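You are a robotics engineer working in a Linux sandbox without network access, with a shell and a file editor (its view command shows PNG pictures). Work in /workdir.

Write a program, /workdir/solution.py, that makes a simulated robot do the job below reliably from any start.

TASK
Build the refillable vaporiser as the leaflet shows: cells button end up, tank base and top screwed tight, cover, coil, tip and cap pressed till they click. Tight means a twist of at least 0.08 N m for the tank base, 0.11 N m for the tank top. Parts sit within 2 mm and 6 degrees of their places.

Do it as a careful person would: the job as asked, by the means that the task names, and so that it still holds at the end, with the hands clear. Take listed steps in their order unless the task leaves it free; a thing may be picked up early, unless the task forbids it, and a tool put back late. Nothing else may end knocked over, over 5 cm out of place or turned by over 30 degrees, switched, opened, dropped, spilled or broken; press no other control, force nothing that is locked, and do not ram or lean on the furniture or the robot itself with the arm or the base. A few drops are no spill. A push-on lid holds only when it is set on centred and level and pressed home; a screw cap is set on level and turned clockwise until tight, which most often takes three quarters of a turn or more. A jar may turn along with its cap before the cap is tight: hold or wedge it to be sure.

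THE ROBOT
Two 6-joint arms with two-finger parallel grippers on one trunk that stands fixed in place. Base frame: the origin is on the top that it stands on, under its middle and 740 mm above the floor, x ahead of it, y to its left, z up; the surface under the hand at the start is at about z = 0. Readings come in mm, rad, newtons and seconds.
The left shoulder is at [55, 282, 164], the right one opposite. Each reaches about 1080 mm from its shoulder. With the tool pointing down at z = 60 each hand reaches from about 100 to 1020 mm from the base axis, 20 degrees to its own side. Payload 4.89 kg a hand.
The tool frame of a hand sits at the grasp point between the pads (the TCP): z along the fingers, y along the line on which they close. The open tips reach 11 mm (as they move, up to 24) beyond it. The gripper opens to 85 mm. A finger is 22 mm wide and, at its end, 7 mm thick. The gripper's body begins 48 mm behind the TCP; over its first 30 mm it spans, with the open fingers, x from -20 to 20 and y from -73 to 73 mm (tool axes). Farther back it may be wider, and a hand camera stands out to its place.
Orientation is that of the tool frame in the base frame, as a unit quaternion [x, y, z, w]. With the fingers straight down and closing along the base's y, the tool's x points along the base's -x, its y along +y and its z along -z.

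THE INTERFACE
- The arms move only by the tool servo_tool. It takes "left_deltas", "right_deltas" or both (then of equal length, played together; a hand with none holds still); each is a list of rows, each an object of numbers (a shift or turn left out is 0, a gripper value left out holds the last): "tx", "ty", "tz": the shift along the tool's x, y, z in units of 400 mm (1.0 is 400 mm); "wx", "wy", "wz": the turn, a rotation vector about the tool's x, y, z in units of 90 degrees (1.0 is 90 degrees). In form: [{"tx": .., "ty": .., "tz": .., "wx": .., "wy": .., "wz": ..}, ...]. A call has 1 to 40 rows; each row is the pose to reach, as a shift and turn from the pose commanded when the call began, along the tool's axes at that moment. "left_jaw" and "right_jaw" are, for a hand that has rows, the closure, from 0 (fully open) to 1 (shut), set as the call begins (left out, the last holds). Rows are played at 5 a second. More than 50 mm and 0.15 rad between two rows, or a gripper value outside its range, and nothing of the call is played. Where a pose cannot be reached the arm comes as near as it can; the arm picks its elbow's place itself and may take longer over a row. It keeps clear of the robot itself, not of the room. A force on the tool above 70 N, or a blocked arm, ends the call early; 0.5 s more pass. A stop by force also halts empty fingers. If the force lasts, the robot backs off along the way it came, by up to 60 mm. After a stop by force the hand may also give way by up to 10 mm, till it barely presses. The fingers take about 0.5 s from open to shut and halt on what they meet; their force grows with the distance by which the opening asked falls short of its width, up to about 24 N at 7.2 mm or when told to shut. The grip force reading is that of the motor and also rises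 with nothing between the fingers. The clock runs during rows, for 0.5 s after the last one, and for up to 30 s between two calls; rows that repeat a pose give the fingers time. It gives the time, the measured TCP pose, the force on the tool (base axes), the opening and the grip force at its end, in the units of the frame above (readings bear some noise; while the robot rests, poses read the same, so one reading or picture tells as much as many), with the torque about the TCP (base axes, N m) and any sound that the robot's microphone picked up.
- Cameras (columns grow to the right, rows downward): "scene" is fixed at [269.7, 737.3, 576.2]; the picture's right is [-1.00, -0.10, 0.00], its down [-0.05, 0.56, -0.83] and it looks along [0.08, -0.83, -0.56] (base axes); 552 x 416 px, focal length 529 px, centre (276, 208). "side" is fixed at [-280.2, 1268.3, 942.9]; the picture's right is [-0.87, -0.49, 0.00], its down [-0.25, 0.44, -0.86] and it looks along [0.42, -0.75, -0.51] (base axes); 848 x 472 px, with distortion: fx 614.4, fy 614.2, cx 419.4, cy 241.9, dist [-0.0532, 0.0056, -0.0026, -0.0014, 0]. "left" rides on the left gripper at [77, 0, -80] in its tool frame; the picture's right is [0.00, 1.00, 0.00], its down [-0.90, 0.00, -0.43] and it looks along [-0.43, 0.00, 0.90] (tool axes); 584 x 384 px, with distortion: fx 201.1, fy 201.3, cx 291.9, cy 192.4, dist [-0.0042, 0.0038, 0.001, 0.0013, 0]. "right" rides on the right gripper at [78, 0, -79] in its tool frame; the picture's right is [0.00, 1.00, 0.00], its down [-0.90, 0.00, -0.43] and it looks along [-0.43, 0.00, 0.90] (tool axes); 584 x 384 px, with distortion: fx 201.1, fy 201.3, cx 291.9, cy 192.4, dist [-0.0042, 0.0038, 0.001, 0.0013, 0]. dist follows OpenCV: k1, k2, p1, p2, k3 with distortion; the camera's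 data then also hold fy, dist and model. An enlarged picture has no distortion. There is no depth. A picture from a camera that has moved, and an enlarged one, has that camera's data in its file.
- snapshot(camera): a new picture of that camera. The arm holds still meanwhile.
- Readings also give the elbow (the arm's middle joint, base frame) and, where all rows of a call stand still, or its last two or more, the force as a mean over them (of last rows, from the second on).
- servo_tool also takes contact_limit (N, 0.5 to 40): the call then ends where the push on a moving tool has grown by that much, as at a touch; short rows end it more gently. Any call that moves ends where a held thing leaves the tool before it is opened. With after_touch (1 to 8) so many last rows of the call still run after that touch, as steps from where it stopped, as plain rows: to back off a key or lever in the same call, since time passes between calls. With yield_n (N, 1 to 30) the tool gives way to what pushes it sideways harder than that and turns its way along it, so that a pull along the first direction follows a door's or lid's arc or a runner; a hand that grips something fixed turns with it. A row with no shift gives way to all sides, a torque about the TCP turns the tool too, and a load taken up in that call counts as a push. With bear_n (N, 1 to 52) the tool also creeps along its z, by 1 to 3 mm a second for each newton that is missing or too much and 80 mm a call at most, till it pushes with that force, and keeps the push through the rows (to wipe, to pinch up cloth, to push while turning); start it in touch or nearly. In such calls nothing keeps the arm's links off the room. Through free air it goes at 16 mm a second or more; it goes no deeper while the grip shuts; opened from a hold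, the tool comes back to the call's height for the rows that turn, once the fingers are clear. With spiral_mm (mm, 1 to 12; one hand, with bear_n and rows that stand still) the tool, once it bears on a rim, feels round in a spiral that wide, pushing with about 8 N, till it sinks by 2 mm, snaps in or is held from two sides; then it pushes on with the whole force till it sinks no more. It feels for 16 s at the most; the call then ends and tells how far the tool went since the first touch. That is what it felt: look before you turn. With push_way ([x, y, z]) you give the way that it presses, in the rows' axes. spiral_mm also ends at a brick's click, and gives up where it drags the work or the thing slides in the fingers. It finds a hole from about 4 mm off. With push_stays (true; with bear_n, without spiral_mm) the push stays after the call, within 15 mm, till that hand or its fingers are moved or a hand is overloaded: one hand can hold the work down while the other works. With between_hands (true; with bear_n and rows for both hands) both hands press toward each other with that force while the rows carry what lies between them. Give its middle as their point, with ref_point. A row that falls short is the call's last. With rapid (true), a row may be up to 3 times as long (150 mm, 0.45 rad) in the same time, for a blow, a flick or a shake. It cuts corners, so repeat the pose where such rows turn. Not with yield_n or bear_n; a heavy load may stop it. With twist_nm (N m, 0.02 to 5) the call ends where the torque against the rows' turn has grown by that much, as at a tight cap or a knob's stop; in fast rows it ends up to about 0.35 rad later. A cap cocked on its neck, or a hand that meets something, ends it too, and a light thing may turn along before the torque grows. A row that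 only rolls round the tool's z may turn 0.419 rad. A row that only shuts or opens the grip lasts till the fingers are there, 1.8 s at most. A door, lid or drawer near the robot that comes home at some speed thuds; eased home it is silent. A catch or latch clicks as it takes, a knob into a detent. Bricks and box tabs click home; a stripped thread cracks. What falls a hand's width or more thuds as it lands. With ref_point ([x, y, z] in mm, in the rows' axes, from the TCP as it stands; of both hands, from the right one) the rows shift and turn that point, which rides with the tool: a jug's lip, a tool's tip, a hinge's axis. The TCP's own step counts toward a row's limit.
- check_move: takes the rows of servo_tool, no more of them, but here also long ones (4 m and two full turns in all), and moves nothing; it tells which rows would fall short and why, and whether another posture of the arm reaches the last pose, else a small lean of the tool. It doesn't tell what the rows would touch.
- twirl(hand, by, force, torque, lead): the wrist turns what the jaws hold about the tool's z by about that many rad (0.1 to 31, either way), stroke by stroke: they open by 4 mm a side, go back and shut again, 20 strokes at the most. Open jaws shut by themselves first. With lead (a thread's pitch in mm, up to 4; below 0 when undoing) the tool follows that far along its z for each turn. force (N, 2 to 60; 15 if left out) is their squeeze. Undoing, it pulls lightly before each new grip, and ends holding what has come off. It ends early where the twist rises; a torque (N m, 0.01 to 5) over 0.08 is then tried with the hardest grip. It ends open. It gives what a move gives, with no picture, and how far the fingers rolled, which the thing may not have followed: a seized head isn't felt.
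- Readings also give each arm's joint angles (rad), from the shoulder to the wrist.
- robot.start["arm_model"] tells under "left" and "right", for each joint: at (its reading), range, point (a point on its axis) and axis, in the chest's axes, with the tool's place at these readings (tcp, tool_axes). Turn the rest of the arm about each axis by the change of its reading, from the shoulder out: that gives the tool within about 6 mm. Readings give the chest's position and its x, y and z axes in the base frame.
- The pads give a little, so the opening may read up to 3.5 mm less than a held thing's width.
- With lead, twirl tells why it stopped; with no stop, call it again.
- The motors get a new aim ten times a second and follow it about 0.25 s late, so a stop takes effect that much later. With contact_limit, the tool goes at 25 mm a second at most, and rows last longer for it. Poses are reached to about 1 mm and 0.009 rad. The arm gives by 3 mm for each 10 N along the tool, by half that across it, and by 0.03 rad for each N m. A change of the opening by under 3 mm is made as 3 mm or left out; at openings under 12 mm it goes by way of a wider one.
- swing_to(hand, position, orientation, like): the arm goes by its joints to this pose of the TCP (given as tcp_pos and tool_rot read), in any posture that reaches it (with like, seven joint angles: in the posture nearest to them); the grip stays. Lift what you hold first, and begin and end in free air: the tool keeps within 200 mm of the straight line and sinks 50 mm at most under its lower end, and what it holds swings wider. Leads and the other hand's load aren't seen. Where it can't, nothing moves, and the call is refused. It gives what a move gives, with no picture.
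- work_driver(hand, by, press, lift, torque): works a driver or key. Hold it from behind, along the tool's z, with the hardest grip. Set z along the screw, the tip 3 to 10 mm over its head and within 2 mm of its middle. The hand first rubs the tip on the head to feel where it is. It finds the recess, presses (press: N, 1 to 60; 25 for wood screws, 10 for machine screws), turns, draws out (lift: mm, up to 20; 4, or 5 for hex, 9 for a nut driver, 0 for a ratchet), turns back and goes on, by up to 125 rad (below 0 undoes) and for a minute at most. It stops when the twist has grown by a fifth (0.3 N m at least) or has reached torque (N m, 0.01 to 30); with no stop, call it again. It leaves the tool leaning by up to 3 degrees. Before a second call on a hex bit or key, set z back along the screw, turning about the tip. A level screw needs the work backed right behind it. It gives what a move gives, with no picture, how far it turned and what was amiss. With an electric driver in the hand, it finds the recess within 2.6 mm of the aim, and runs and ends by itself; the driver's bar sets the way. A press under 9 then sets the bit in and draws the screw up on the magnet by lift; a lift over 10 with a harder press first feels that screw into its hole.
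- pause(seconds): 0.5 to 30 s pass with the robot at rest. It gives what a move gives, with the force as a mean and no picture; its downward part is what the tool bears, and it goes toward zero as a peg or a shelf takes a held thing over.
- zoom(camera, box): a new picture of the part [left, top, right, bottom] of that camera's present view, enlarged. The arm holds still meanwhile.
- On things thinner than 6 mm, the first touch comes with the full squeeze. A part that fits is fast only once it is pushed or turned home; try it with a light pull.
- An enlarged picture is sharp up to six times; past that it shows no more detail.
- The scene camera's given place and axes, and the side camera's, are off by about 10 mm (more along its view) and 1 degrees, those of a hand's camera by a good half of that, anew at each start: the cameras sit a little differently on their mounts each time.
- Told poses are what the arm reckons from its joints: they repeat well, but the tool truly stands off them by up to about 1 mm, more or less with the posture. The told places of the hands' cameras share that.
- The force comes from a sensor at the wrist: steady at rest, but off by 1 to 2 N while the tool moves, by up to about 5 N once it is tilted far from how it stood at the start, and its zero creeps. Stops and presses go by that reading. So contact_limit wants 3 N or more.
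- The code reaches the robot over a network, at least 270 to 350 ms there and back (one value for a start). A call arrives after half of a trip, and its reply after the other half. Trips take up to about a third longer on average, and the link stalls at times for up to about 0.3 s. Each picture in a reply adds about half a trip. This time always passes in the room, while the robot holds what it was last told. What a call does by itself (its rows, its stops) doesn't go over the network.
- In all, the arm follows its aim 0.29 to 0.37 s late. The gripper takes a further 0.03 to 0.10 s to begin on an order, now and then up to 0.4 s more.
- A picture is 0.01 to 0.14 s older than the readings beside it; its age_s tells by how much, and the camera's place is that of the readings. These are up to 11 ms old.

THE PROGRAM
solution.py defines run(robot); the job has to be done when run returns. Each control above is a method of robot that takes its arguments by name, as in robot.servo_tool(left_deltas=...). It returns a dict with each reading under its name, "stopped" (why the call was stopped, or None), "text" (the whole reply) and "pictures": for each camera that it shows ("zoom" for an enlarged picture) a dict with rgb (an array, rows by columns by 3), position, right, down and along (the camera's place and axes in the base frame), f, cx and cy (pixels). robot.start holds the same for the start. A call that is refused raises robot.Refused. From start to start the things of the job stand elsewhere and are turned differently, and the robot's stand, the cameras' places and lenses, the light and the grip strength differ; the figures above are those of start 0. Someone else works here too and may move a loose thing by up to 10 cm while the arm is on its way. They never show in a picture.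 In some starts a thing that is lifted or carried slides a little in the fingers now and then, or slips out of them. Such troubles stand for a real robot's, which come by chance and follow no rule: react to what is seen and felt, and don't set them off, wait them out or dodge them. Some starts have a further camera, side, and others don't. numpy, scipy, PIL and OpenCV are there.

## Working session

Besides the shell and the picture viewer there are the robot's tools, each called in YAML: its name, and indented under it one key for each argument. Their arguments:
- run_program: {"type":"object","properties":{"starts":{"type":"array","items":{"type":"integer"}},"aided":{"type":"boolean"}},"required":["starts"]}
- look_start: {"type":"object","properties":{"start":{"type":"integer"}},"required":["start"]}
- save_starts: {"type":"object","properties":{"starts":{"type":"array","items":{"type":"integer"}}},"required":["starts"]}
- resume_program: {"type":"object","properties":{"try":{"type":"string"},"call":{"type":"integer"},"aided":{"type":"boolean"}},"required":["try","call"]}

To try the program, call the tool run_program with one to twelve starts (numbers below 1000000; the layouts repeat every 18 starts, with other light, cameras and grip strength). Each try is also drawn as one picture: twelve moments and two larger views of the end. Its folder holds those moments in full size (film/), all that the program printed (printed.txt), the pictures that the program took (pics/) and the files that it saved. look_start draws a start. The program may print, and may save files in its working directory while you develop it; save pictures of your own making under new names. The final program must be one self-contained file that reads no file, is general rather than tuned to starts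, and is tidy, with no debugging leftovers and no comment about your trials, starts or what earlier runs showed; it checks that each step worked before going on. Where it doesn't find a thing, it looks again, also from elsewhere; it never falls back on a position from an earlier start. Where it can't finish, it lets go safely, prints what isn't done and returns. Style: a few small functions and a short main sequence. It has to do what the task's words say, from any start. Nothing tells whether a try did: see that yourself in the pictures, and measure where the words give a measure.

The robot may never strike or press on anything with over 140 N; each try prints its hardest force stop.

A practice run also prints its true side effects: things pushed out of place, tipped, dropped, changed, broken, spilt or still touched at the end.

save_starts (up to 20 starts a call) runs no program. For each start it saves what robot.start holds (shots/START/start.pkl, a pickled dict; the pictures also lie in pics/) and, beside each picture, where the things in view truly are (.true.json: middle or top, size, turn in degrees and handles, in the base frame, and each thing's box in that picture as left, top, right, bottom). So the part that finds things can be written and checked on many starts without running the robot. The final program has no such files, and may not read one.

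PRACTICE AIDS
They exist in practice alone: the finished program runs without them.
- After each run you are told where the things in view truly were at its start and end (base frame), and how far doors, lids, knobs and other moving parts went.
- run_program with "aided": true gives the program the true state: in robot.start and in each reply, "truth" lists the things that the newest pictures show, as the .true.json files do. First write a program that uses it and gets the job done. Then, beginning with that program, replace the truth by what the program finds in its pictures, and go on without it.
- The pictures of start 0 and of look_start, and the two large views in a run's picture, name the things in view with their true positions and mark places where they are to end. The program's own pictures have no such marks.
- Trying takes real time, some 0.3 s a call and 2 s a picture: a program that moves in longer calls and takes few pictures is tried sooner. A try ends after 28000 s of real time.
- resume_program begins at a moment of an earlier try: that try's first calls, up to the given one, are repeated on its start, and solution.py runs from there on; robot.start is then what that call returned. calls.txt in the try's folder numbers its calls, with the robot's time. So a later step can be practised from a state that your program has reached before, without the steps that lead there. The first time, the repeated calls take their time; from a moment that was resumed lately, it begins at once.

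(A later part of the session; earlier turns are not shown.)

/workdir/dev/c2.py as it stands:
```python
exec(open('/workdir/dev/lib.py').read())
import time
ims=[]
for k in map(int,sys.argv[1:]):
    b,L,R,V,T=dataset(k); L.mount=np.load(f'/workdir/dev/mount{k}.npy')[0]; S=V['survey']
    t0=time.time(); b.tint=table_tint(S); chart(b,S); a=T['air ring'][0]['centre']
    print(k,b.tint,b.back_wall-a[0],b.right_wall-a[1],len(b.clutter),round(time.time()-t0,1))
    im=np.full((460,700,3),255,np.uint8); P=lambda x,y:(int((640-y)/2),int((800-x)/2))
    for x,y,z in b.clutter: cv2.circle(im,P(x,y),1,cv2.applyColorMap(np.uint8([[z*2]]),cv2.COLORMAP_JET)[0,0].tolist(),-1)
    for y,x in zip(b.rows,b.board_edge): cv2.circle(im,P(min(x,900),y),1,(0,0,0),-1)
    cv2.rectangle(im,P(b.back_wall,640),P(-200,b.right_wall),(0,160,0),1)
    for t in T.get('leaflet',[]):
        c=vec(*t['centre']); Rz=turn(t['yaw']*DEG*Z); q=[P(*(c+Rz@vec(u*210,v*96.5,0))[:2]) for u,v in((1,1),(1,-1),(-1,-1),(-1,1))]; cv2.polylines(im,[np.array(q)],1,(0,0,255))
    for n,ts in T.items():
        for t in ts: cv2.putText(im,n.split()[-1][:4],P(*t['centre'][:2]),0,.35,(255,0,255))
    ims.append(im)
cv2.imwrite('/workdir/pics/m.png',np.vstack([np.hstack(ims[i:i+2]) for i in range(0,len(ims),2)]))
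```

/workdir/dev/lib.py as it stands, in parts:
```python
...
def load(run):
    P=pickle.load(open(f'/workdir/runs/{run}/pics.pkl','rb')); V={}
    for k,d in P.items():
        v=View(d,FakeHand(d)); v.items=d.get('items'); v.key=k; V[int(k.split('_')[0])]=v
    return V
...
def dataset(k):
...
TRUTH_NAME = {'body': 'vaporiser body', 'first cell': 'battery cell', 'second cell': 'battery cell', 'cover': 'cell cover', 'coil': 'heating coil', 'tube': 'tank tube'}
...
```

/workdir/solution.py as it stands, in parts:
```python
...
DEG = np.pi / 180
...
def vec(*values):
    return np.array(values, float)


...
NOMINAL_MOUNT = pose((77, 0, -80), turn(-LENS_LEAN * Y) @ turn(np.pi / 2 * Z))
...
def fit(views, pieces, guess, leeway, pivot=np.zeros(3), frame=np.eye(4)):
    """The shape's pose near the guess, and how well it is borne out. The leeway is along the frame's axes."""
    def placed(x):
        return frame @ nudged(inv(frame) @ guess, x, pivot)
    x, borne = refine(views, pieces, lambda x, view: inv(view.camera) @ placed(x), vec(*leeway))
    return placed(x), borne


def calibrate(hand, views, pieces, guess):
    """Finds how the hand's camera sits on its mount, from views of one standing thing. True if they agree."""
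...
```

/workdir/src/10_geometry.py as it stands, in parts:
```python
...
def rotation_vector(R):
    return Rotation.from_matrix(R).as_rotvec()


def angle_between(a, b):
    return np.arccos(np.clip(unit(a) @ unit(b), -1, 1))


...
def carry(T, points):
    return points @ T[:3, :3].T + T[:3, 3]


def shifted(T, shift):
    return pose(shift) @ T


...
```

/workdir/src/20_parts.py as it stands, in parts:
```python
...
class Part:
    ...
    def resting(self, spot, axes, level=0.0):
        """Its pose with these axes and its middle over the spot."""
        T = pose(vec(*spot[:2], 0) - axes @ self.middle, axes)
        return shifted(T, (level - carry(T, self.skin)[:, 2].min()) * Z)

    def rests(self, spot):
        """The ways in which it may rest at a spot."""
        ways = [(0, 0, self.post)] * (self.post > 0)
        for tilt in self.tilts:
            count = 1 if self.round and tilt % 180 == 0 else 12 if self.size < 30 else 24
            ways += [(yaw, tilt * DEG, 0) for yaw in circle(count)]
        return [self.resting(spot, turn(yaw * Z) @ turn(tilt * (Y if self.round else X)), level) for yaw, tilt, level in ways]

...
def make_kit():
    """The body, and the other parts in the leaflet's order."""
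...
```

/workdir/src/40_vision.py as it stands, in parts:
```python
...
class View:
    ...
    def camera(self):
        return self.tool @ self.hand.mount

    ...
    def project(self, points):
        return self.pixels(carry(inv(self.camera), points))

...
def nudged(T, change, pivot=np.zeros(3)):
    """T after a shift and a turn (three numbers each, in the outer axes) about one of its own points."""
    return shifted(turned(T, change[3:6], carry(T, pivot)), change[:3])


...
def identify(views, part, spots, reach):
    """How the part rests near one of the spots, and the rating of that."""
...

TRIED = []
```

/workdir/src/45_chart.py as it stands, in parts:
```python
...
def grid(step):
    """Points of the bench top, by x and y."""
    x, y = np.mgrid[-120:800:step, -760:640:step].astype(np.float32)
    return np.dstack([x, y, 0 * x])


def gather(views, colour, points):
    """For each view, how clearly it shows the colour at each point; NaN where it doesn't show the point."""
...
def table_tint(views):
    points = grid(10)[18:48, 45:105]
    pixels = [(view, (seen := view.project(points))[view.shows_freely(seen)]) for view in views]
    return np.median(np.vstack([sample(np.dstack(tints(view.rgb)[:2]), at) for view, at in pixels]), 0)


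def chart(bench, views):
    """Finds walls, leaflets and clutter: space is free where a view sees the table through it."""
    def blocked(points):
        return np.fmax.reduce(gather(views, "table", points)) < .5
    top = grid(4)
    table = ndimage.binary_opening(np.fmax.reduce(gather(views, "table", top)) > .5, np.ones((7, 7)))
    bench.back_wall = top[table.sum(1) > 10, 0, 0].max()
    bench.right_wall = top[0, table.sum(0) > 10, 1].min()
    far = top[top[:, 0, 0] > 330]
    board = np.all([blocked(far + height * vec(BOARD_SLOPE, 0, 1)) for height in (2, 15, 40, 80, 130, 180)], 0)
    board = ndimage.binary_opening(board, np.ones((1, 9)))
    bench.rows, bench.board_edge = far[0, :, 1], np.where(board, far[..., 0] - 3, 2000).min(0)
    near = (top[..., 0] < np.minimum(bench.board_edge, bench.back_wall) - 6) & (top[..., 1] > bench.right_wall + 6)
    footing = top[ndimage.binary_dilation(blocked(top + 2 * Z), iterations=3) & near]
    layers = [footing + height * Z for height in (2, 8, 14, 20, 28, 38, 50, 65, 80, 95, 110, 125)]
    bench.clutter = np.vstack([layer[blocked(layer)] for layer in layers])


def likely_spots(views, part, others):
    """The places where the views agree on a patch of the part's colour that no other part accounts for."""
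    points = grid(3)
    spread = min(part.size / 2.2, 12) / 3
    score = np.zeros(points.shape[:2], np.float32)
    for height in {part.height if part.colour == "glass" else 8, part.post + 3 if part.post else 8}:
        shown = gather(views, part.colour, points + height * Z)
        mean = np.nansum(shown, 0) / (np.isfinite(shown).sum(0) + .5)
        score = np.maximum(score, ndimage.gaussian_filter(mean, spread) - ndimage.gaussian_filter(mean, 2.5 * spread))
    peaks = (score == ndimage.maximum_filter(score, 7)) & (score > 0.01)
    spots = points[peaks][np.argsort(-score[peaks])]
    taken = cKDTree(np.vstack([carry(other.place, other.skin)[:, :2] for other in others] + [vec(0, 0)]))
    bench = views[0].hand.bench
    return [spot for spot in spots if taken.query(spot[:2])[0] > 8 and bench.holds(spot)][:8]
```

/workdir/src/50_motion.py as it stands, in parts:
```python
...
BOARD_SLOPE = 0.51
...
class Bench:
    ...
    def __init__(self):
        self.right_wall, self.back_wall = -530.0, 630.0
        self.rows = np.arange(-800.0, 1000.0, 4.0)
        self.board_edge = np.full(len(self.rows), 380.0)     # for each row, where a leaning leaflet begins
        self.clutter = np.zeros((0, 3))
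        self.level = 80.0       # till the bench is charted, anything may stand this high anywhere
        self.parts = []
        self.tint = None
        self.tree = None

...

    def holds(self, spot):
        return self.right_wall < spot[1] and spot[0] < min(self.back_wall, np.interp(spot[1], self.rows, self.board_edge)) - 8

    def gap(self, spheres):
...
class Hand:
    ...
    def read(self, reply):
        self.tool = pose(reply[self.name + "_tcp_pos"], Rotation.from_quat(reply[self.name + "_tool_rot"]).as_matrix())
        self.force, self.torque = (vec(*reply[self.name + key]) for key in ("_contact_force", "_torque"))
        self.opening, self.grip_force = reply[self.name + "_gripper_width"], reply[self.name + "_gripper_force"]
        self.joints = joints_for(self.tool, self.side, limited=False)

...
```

View /workdir/pics/m.png

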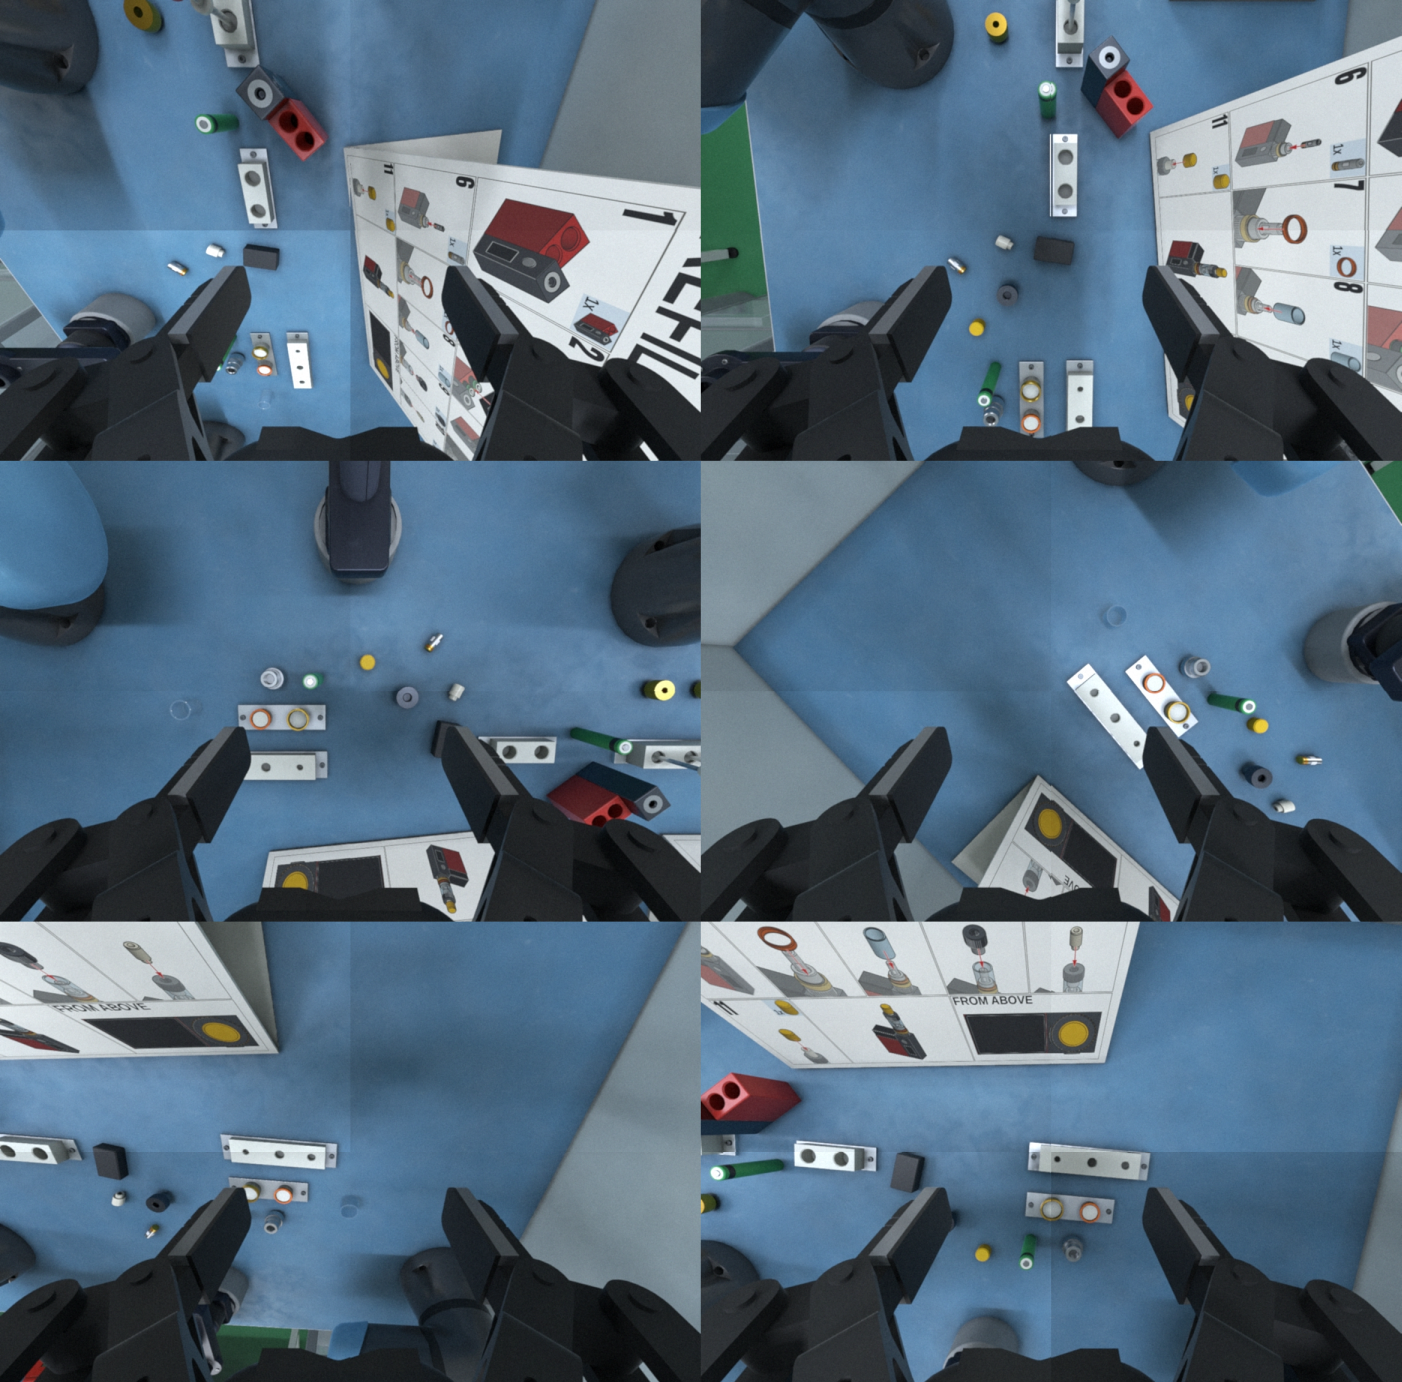

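```bash
cd /workdir; python - <<'E'
import re
s=open('src/45_chart.py').read()
a=s.index('def chart('); b=s.index('def likely_spots')
s=s[:a]+'''def chart(bench, views):
    """Finds walls, leaflets and clutter: space is free where a view sees the table through it."""
    def table_behind(points):
        return np.fmax.reduce(gather(views, "table", points))
    top = grid(4)
    table = ndimage.binary_opening(table_behind(top) > .5, np.ones((7, 7)))
    bench.back_wall = top[table.sum(1) > 10, 0, 0].max() - 12
    bench.right_wall = top[0, table.sum(0) > 10, 1].min() + 12
    taken = table_behind(top + 2 * Z) < .5
    through = np.sum([table_behind(top + height * vec(BOARD_SLOPE, 0, 1)) > .5 for height in (15, 40, 70, 100, 140, 180)], 0)
    board = ndimage.binary_opening(taken & (through < 2) & (top[..., 0] > 300), np.ones((3, 5)))
    board = ndimage.binary_propagation(ndimage.binary_opening(board, np.ones((3, 45))), mask=board)
    bench.rows = top[0, :, 1]
    bench.board_edge = ndimage.minimum_filter1d(np.where(board, top[..., 0] - 3, 2000).min(0), 7)
    taken &= bench.holds(top)
    clutter = []
    for height in (2, 8, 14, 20, 28, 38, 50, 65, 80, 95, 110, 125):
        taken = ndimage.binary_dilation(taken)
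        taken[taken] = table_behind(top[taken] + height * Z) < .5
        clutter.append(top[taken] + height * Z)
    bench.clutter = np.vstack(clutter)


'''+s[b:]
open('src/45_chart.py','w').write(s)
s=open('src/50_motion.py').read()
s=s.replace('''    def holds(self, spot):
        return self.right_wall < spot[1] and spot[0] < min(self.back_wall, np.interp(spot[1], self.rows, self.board_edge)) - 8
''','''    def holds(self, spots):
        x, y = spots[..., 0], spots[..., 1]
        return (y > self.right_wall) & (x < np.minimum(self.back_wall, np.interp(y, self.rows, self.board_edge)) - 6)
''')
open('src/50_motion.py','w').write(s)
E
python dev/c2.py 7 9 10 12 3 5
```

```text
7 [-0.5   0.07] 404.0 -455.0 26195 1.1
9 [-0.46  0.04] 402.0 -453.0 10615 0.9
10 [-0.54  0.05] 406.0 -457.0 7693 0.9
12 [-0.48  0.03] 402.0 -453.0 9439 1.0
3 [-0.45  0.04] 406.0 -457.0 58621 1.1
5 [-0.5   0.03] 406.0 -457.0 10209 1.1
```

View /workdir/pics/m.png

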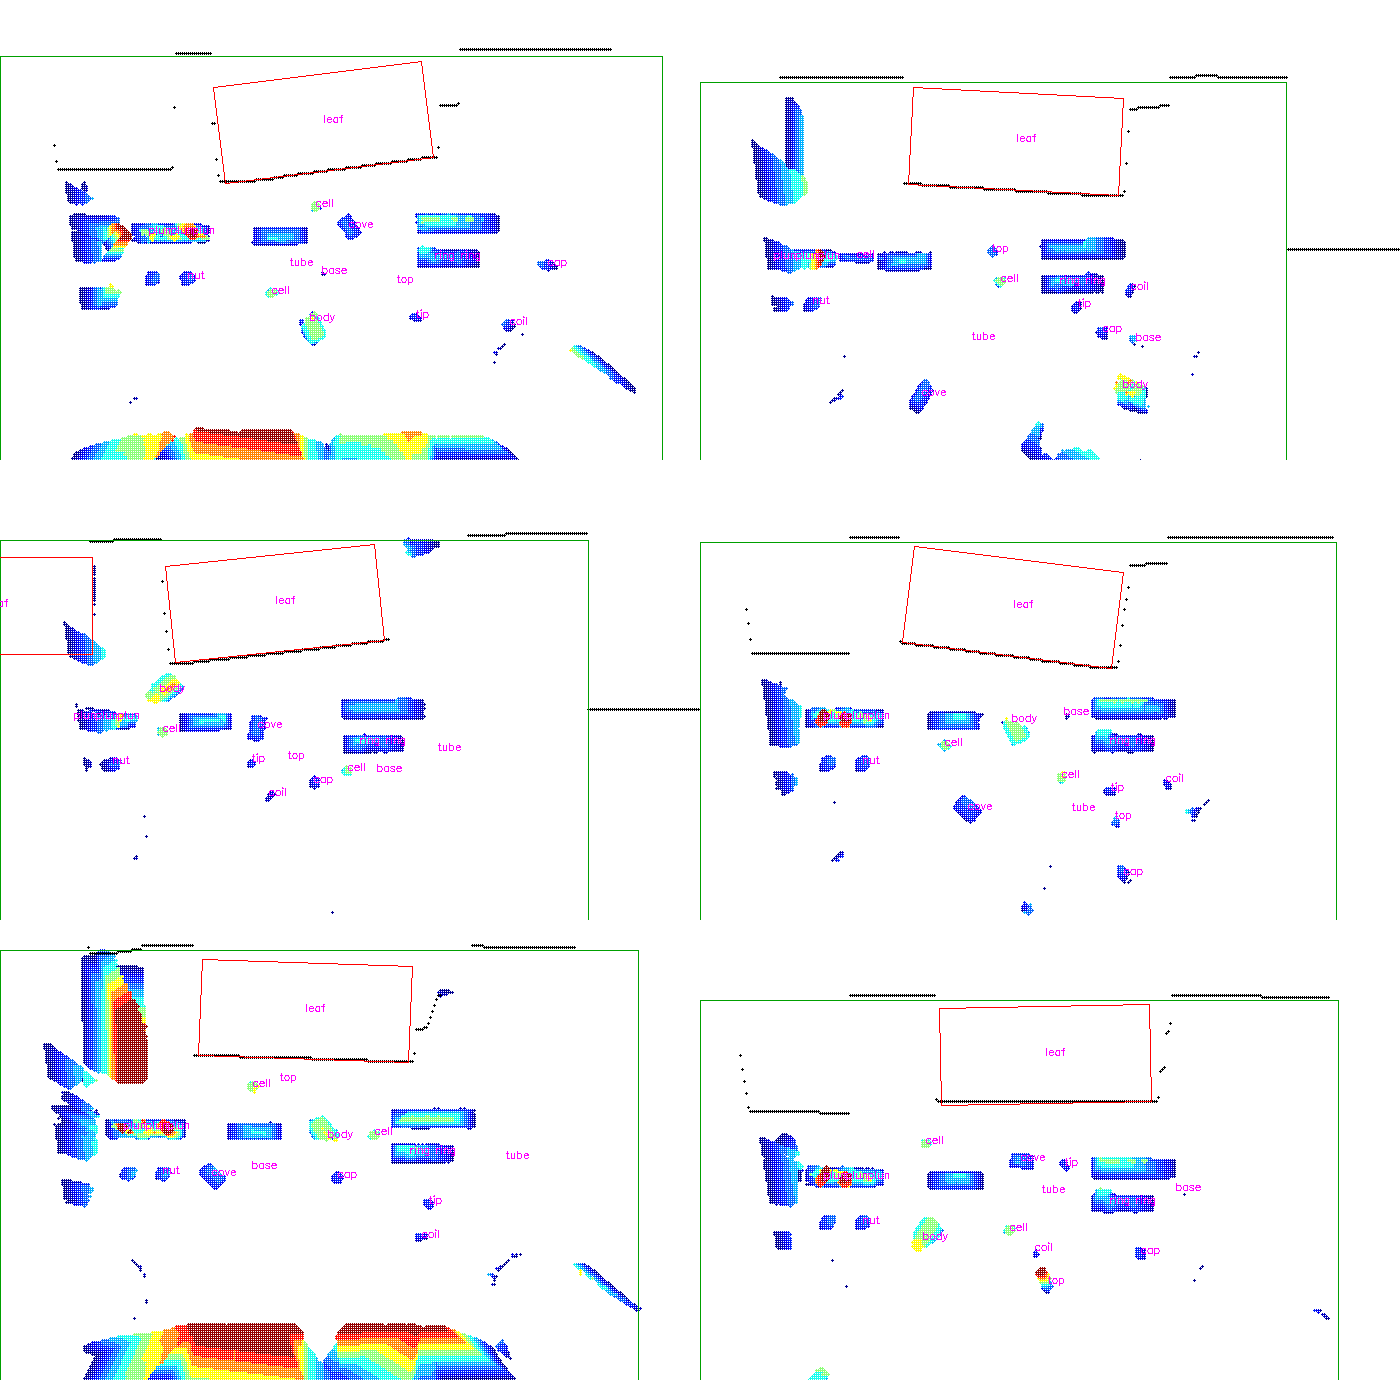

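```bash
cd /workdir; cat > dev/c3.py <<'E'
exec(open('/workdir/dev/lib.py').read())
import time
def sightings(views, part, spot, reach):
    found = []
    for view in views:
        T, rating = identify([view], part, [spot], reach)
        if rating > .05:
            T, borne = fit([view], part, T, vec(3, 3, 10, 0, 0, 0), view.camera)
            found.append((view, view.project(carry(T, part.middle)), rating, borne))
    return found
def adjust(hand, seen, point, fixz=None):
    leeway = vec(4, 4, 4, .01, .01, .01)
    def misfit(x):
        hand.mount = nudged(NOMINAL_MOUNT, x[:6] * leeway)
        p = x[6:] if fixz is None else np.r_[x[6:8], fixz]
        miss = np.concatenate([(view.project(p) - pixel) * norm(view.camera[:3, 3] - p) / view.focal for view, pixel, *_ in seen]) / .4
        return np.r_[x[:6], miss / np.sqrt(1 + abs(miss) / 2), 1e-3 * (x[8] - 15)]
    r = least_squares(misfit, np.r_[np.zeros(6), point]); misfit(r.x)
    return r.x, r.fun[6:-1] * .4
for k in map(int,sys.argv[1:]):
    b,L,R,V,T=dataset(k); S=V['survey']; kit={p.name:p for p in make_kit()}; seal=kit['seal ring']
    t0=time.time(); b.tint=table_tint(S); chart(b,S); c=vec(*T['seal ring'][0]['centre'])
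    spots=likely_spots(S,seal,[]); print(k,'spots',[tuple((s-c)[:2].astype(int).tolist()) for s in spots], round(time.time()-t0,1))
    seen=sightings(S,seal,spots[0],20); print('  ',[(round(a,2),round(b,2)) for _,_,a,b in seen])
    x,res=adjust(L,seen,np.r_[spots[0][:2],15]); print('  survey',x[:3]*4,x[3:6]*.573,x[6:]-c,'res',res.std().round(2))
    for key in('cal3','cal6'):
        s2=sightings(V[key],seal,x[6:],6)
        x2,res=adjust(L,s2,x[6:]); print('  ',key,len(s2),x2[:3]*4,x2[3:6]*.573,x2[6:]-c,'res',res.std().round(2))
    x2,res=adjust(L,s2+seen,x[6:]); print('   all   ',x2[:3]*4,x2[3:6]*.573,x2[6:]-c,'res',res.std().round(2))
    x2,res=adjust(L,s2+seen,x[6:],15.8); print('   fixz  ',x2[:3]*4,x2[3:6]*.573,x2[6:8]-c[:2],'res',res.std().round(2),round(time.time()-t0,1))
E
python dev/c3.py 0 1 2 3
```

```text
0 spots [(2, -8), (-454, 481), (-430, 466), (-400, 439), (89, 169)] 1.5
   [(np.float32(0.27), np.float64(0.7)), (np.float32(0.41), np.float64(0.74)), (np.float32(0.25), np.float64(0.45)), (np.float32(0.15), np.float64(0.29))]
  survey [ 4.16 -2.34  0.3 ] [ 0.35  0.05 -0.33] [0.15 0.24 4.94] res 0.05
   cal3 8 [ 2.43 -2.49  3.42] [0.12 0.21 0.06] [ 0.06 -0.24  0.98] res 0.09
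   cal6 8 [ 2.37 -2.41  3.67] [0.14 0.21 0.06] [ 0.08 -0.25  0.94] res 0.09
   all    [ 2.68 -2.67  4.22] [ 0.14  0.12 -0.16] [ 0.03 -0.17  0.69] res 0.21
   fixz   [ 2.79 -2.78  5.27] [ 0.1   0.09 -0.14] [ 0.05 -0.21] res 0.22 3.0
1 spots [(8, 7), (-379, 424), (-367, 412)] 1.4
   [(np.float32(0.47), np.float64(0.78)), (np.float32(0.5), np.float64(0.74)), (np.float32(0.5), np.float64(0.7)), (np.float32(0.44), np.float64(0.74)), (np.float32(0.26), np.float64(0.39))]
  survey [1.03 2.55 0.8 ] [-0.07 -0.5   0.27] [ 0.26  0.31 -0.15] res 0.05
   cal3 8 [-0.56  2.6  -0.57] [-0.27 -0.05  0.37] [ 0.08 -0.13  0.72] res 0.11
   cal6 8 [-0.61  2.65 -0.53] [-0.26 -0.06  0.36] [ 0.1  -0.12  0.78] res 0.11
   all    [1.23 3.69 1.04] [ 0.04 -0.55  0.37] [0.14 0.01 0.03] res 0.17
   fixz   [1.25 3.68 1.26] [ 0.04 -0.56  0.37] [ 0.14 -0.  ] res 0.17 2.9
2 spots [(-4, 4), (-382, 433), (-364, 415), (-37, 625), (-25, 166)] 1.4
   [(np.float32(0.45), np.float64(0.78)), (np.float32(0.51), np.float64(0.71)), (np.float32(0.47), np.float64(0.72)), (np.float32(0.48), np.float64(0.76)), (np.float32(0.23), np.float64(0.39))]
  survey [2.78 2.99 1.06] [-0.28 -0.62 -0.35] [-0.31  0.67 -0.3 ] res 0.06
   cal3 8 [0.16 4.25 0.53] [-0.3   0.02 -0.22] [-0.21  0.17 -0.14] res 0.15
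   cal6 8 [0.12 4.3  0.69] [-0.29  0.02 -0.21] [-0.21  0.16 -0.18] res 0.14
   all    [2.69 5.28 1.87] [ 0.01 -0.66 -0.22] [-0.28  0.29 -0.43] res 0.22
   fixz   [2.65 5.31 1.63] [ 0.02 -0.65 -0.22] [-0.29  0.31] res 0.22 2.9
3 spots [(-4, -7), (-13, -49), (-169, 38)] 1.4
   [(np.float32(0.37), np.float64(0.88)), (np.float32(0.06), np.float64(0.23)), (np.float32(0.27), np.float64(0.55))]
  survey [0.25 2.08 0.55] [-0.31  0.39 -0.34] [-0.24 -1.43  3.3 ] res 0.02
   cal3 8 [0.57 1.46 2.22] [ 0.05  0.05 -0.43] [0.15 0.66 2.25] res 0.19
   cal6 8 [0.58 1.48 2.45] [ 0.06  0.05 -0.45] [0.16 0.66 2.17] res 0.17
   all    [-1.24  0.52  1.6 ] [-0.18  0.56 -0.56] [0.1  0.65 2.43] res 0.21
   fixz   [-1.    0.23  4.77] [-0.27  0.49 -0.54] [0.19 0.61] res 0.26 2.6
```

```bash
cd /workdir; python - <<'E'
s=open('src/40_vision.py').read()
s=s.replace('''TRIED = []
''','''def calibrate(hand, views, part, spot):
    """Finds how the camera sits on the hand, from where the views see the middle of a part that stands near the spot.
    Returns the part's pose and the number of views that agree on it."""
    def misfit(x, height):
        hand.mount = nudged(NOMINAL_MOUNT, x[:6] * vec(4, 4, 4, .01, .01, .01))
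        misses = [(view.project(x[6:]) - pixel) / view.focal * 1e5 / norm(view.camera[:3, 3] - x[6:]) for view, pixel in seen]
        return np.r_[x[:6], np.ravel(misses) / np.sqrt(1 + np.ravel(misses) ** 2 / 8), (x[8] - height[0]) / height[1]]
    seen = []
    for view in views:
        T, rating = identify([view], part, [spot], 20)
        if rating > .1:
            seen.append((view, view.project(carry(fit([view], part, T, vec(3, 3, 10, 0, 0, 0), view.camera)[0], part.middle))))
    x = least_squares(misfit, np.r_[np.zeros(6), spot[:2], 10], args=[(10, 30)]).x
    T = min(part.rests(x[6:]), key=lambda T: abs(carry(T, part.middle)[2] - x[8]))
    result = least_squares(misfit, x, args=[(carry(T, part.middle)[2], .3)])
    misses = misfit(result.x, (0, 1))[6:-1].reshape(-1, 2)
    for view in views:
        vars(view).pop("unscreened", None)
    return shifted(T, (result.x[6:] - x[6:]) * (1, 1, 0)), (norm(misses, axis=1) < 1.6).sum()


TRIED = []
''')
open('src/40_vision.py','w').write(s)
s=open('src/45_chart.py').read()
a=s.index('def chart('); b=s.index('def likely_spots')
s=s[:a]+'''def table_behind(views, points):
    """How clearly any view sees the table through each point; NaN where none shows the point."""
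    return np.fmax.reduce(gather(views, "table", points))


def chart_room(bench, views):
    """Finds the bench's edges and the leaflets that lean on it."""
    top = grid(4)
    table = ndimage.binary_opening(table_behind(views, top) > .5, np.ones((7, 7)))
    depths = top[table.sum(1) > 10, 0, 0]
    bench.front_edge, bench.back_wall = depths.min() + 12, depths.max() - 12
    bench.right_wall = top[0, table.sum(0) > 10, 1].min() + 12
    holes = sum(table_behind(views, top + z * vec(BOARD_SLOPE, 0, 1)) > .5 for z in (15, 40, 70, 100, 140, 180))
    board = (table_behind(views, top + 2 * Z) < .5) & (holes < 2) & (top[..., 0] > 300)
    board = ndimage.binary_opening(board, np.ones((3, 5)))
    board = ndimage.binary_propagation(ndimage.binary_opening(board, np.ones((3, 45))), mask=board)
    bench.rows = top[0, :, 1]
    bench.board_edge = ndimage.minimum_filter1d(np.where(board, top[..., 0] - 3, 2000).min(0), 7)


def distance_to(parts, points):
    """How far each point lies from the parts, seen from above."""
    shadows = [carry(part.place, part.skin)[:, :2] for part in parts if part.place is not None]
    return cKDTree(np.vstack(shadows + [vec(0, 0)])).query(points[..., :2], distance_upper_bound=200)[0]


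def chart_clutter(bench, views):
    """Finds what else stands on the bench, layer by layer: space is free where a view sees the table through it."""
    top, clutter = grid(4), []
    taken = (table_behind(views, top + 2 * Z) < .5) & bench.holds(top)
    allowed = ndimage.binary_dilation(taken, iterations=3) & (distance_to(bench.parts, top) > 9)
    taken = ndimage.binary_opening(taken & allowed, np.ones((2, 2)))
    for height in (2, 8, 14, 20, 28, 38, 50, 65, 80, 95, 110, 125):
        taken = ndimage.binary_dilation(taken) & allowed
        taken[taken] = table_behind(views, top[taken] + height * Z) < .5
        clutter.append(top[taken] + height * Z)
    bench.clutter = np.vstack(clutter)


'''+s[b:]
a=s.index('def likely_spots')
s=s[:a]+'''def likely_spots(bench, views, part):
    """The places where the views agree on a patch of the part's colour that no other part accounts for."""
    points = grid(3)
    spread = min(part.size / 2.2, 12) / 3
    score = np.zeros(points.shape[:2], np.float32)
    for height in {part.height if part.colour == "glass" else 8, part.post + 3 if part.post else 8}:
        shown = gather(views, part.colour, points + height * Z)
        mean = np.nansum(shown, 0) / (np.isfinite(shown).sum(0) + .5)
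        score = np.maximum(score, ndimage.gaussian_filter(mean, spread) - ndimage.gaussian_filter(mean, 2.5 * spread))
    peaks = (score == ndimage.maximum_filter(score, 7)) & (score > 0.01) & bench.holds(points)
    spots = points[peaks][np.argsort(-score[peaks])]
    return spots[distance_to([other for other in bench.parts if other is not part], spots) > 8]
'''
open('src/45_chart.py','w').write(s)
s=open('src/50_motion.py').read()
s=s.replace("self.right_wall, self.back_wall = -530.0, 630.0","self.front_edge, self.back_wall, self.right_wall = -60.0, 630.0, -530.0")
s=s.replace("return (y > self.right_wall) & (x < np.minimum(self.back_wall, np.interp(y, self.rows, self.board_edge)) - 6)",
"back = np.minimum(self.back_wall, np.interp(y, self.rows, self.board_edge))\n        return (x > self.front_edge) & (x < back - 6) & (y > self.right_wall)")
open('src/50_motion.py','w').write(s)
E
cat > dev/c3.py <<'E'
exec(open('/workdir/dev/lib.py').read())
import time
for k in map(int,sys.argv[1:]):
    b,L,R,V,T=dataset(k); S=V['survey']; kit={p.name:p for p in make_kit()}; seal=kit['seal ring']
    t0=time.time(); b.tint=table_tint(S); chart_room(b,S); c=vec(*T['seal ring'][0]['centre'])
    spots=likely_spots(b,S,seal)
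    P,n=calibrate(L,S+V['cal3'],seal,spots[0]); d=inv(NOMINAL_MOUNT)@L.mount
    print(k,[tuple((s-c)[:2].astype(int).tolist()) for s in spots[:3]],n,len(V['cal3']),P[:3,3]-c,(L.mount-NOMINAL_MOUNT)[:3,3],rotation_vector(d[:3,:3])/DEG,round(time.time()-t0,1))
    np.save(f'/workdir/dev/mount{k}.npy',L.mount[None])
E
python dev/c3.py 0 1 2 3 4 5 6 7 8 > /tmp/a & python dev/c3.py 9 10 11 12 13 14 15 16 17 > /tmp/b; wait; cat /tmp/a /tmp/b
```

```text
0 [(2, -8), (89, 169)] 12 8 [ 0.09 -0.22 -2.  ] [ 2.53 -2.79  4.68] [ 0.2  -0.04 -0.  ] 2.2
1 [(8, 7), (-367, 412)] 13 8 [ 0.11 -0.12 -2.  ] [0.91 3.45 0.76] [-0.45 -0.14  0.39] 2.1
2 [(-4, 4), (-364, 415), (-37, 625)] 13 8 [-0.23  0.18 -2.  ] [2.11 5.28 1.12] [-0.5   0.09 -0.14] 2.1
3 [(-4, -7), (-13, -49), (-169, 38)] 10 8 [ 0.08  0.74 -2.  ] [-0.45  0.59  5.17] [ 0.33  0.38 -0.35] 1.9
4 [(7, -3)] 12 8 [-0.32 -0.06 -2.  ] [-1.16 -3.38  3.59] [-0.21  0.13 -0.03] 2.0
5 [(3, -1), (-39, 563), (-102, 203)] 12 9 [ 0.2  -0.37 -2.  ] [-0.95  4.64  5.19] [-0.53 -0.18 -0.54] 2.2
6 [(-2, -16), (1, -55), (268, 80)] 13 9 [-0.6 -0.1 -2. ] [-7.19 -3.17 13.88] [ 0.39  0.07 -0.11] 2.3
7 [(4, -8), (-53, 562)] 12 9 [ 0.32  0.32 -2.  ] [ 1.5  -1.68  7.23] [ 0.17 -0.13  0.18] 2.2
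8 [(6, 1), (-9, 1), (-192, 244)] 12 9 [-0.2   0.02 -2.  ] [-0.5   3.27 -1.6 ] [-0.01  0.22 -0.14] 2.3
9 [(9, -5), (0, 13), (-24, -86)] 13 9 [ 0.02  0.17 -2.  ] [-2.61 -0.93  1.82] [-0.06  0.33  0.04] 2.3
10 [(3, -8), (-6, 7)] 13 9 [-0.44 -0.29 -2.  ] [-10.2    2.24   5.41] [-0.49 -0.05 -0.05] 2.2
11 [(8, 8), (2, -13), (-46, 614)] 9 8 [ 0.04 -0.66 -2.  ] [-2.8  -2.78 -3.02] [-0.2   0.06  1.05] 1.9
12 [(-6, -7), (0, 5), (-36, 617)] 11 9 [ 0.01  0.25 -2.  ] [2.2  5.4  1.32] [ 0.39 -0.03 -0.37] 2.0
13 [(3, 0), (24, 30), (-9, 21)] 14 9 [-0.38 -0.14 -2.  ] [ 4.68 -7.12 -5.56] [-0.42 -0.75  0.03] 2.2
14 [(-9, -3), (0, 12), (-39, 600)] 14 9 [-0.11 -0.42 -2.  ] [ 3.85  2.02 -4.15] [ 0.03  0.47 -0.36] 2.2
15 [(1, 8), (-41, 623)] 14 9 [-0.01  0.38 -2.  ] [0.95 1.66 0.87] [-0.3  -0.35  0.02] 2.2
16 [(0, -1), (18, -1), (-27, 14)] 12 9 [-0.01 -0.22 -2.  ] [4.81 4.9  3.44] [0.63 0.15 0.75] 2.1
17 [(-2, -5), (-11, -47), (-26, 577)] 12 8 [-0.82  0.25 -2.  ] [ 0.05  4.05 12.98] [ 0.07 -0.11 -0.16] 2.1
```

```bash
cd /workdir; sed -i 's/x\[:6\] \* vec(4, 4, 4, .01, .01, .01)/x[:6] * vec(5, 5, 6, .01, .01, .01)/' src/40_vision.py; cat > dev/c4.py <<'E'
exec(open('/workdir/dev/lib.py').read())
import time
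ORDER=['body','first cell','second cell','seal ring','air ring','dust cap','coil','drip tip','cover','tank top','tank base','tube']
for k in map(int,sys.argv[1:]):
    b,L,R,V,T=dataset(k); S=V['survey']; kit={p.name:p for p in make_kit()}; b.parts=list(kit.values())
    L.mount=np.load(f'/workdir/dev/mount{k}.npy')[0]
    b.tint=table_tint(S); chart_room(b,S); out=[]; t00=time.time()
    for n in ORDER:
        p=kit[n]; t0=time.time(); spots=likely_spots(b,S,p); ts=T[TRUTH_NAME.get(n,n)]
        cs=[vec(*t['centre']) for t in ts]
        rank=[i for i,s in enumerate(spots) if min(norm((s-c)[:2]) for c in cs)<10+p.size/2][:1]
        TRIED.clear(); P,r=identify(S,p,spots[:8],8+p.size/2)
        if P is None: out.append(f'{n}: NONE'); continue
        t=min(ts,key=lambda t:norm(carry(P,p.middle)-t['centre'])); e=norm(carry(P,p.middle)-t['centre']); tilt=angle_between(P[:3,2],Z)/DEG
        other=max([x[1] for x in TRIED if norm(carry(x[0],p.middle)-t['centre'])>15 and min(norm(carry(x[0],p.middle)-c) for c in cs)>15]+[0])
        ok=e<4 and abs(tilt-t['tilt'])<20
        out.append(f"{n.split()[-1]}{'' if ok else ' BAD e%.0f t%.0f'%(e,tilt)} {rank} {r:.2f}/{other:.2f}")
        p.place=P if ok else p.resting(t['centre'],np.eye(3))
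    print(k,round(time.time()-t00),' | '.join(out),flush=True)
E
python dev/c4.py 0 1 2 > /tmp/a & python dev/c4.py 9 10 11 > /tmp/b; wait; cat /tmp/a /tmp/b
```

```text
0 21 body [0] 0.51/0.00 | cell [0] 0.31/0.10 | cell BAD e1 t180 [0] 0.22/0.07 | ring [0] 0.39/0.00 | ring [4] 0.42/0.04 | cap [0] 0.57/0.19 | coil [2] 0.18/0.11 | tip [0] 0.32/0.22 | cover [0] 0.48/0.29 | top BAD e243 t0 [6] 0.35/0.35 | base [4] 0.42/0.15 | tube [0] 0.21/0.08
1 19 body BAD e34 t0 [0] 0.33/0.33 | cell [0] 0.32/0.10 | cell [0] 0.28/0.10 | ring [0] 0.50/0.00 | ring [4] 0.41/0.17 | cap [0] 0.52/0.19 | coil [2] 0.23/0.11 | tip [0] 0.40/0.23 | cover [0] 0.48/0.31 | top [7] 0.39/0.37 | base [0] 0.42/0.15 | tube [0] 0.31/0.08
2 21 body [0] 0.48/0.00 | cell [0] 0.31/0.12 | cell [0] 0.30/0.11 | ring [0] 0.49/0.00 | ring [4] 0.40/0.16 | cap [0] 0.57/0.19 | coil [2] 0.17/0.11 | tip [0] 0.38/0.17 | cover [0] 0.49/0.30 | top BAD e222 t0 [12] 0.20/0.20 | base [0] 0.29/0.15 | tube [0] 0.23/0.09
9 19 body [0] 0.50/0.00 | cell [0] 0.40/0.22 | cell [0] 0.37/0.08 | ring [0] 0.57/0.00 | ring [4] 0.50/0.00 | cap [0] 0.66/0.17 | coil [2] 0.21/0.17 | tip [0] 0.37/0.15 | cover [0] 0.48/0.30 | top [6] 0.37/0.12 | base [7] 0.25/0.14 | tube [0] 0.22/0.08
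10 19 body BAD e33 t0 [0] 0.30/0.30 | cell [0] 0.40/0.13 | cell [0] 0.30/0.13 | ring [0] 0.55/0.00 | ring [2] 0.44/0.00 | cap [0] 0.66/0.17 | coil [1] 0.19/0.07 | tip [0] 0.30/0.13 | cover [0] 0.35/0.25 | top [7] 0.30/0.13 | base BAD e80 t21 [8] 0.14/0.14 | tube [0] 0.17/0.06
11 21 body [0] 0.42/0.21 | cell [0] 0.34/0.12 | cell [0] 0.21/0.09 | ring [0] 0.22/0.13 | ring [3] 0.43/0.00 | cap [0] 0.66/0.17 | coil [2] 0.24/0.20 | tip [0] 0.40/0.22 | cover BAD e270 t0 [0] 0.31/0.31 | top [0] 0.34/0.17 | base BAD e86 t103 [10] 0.13/0.13 | tube [0] 0.26/0.09
```

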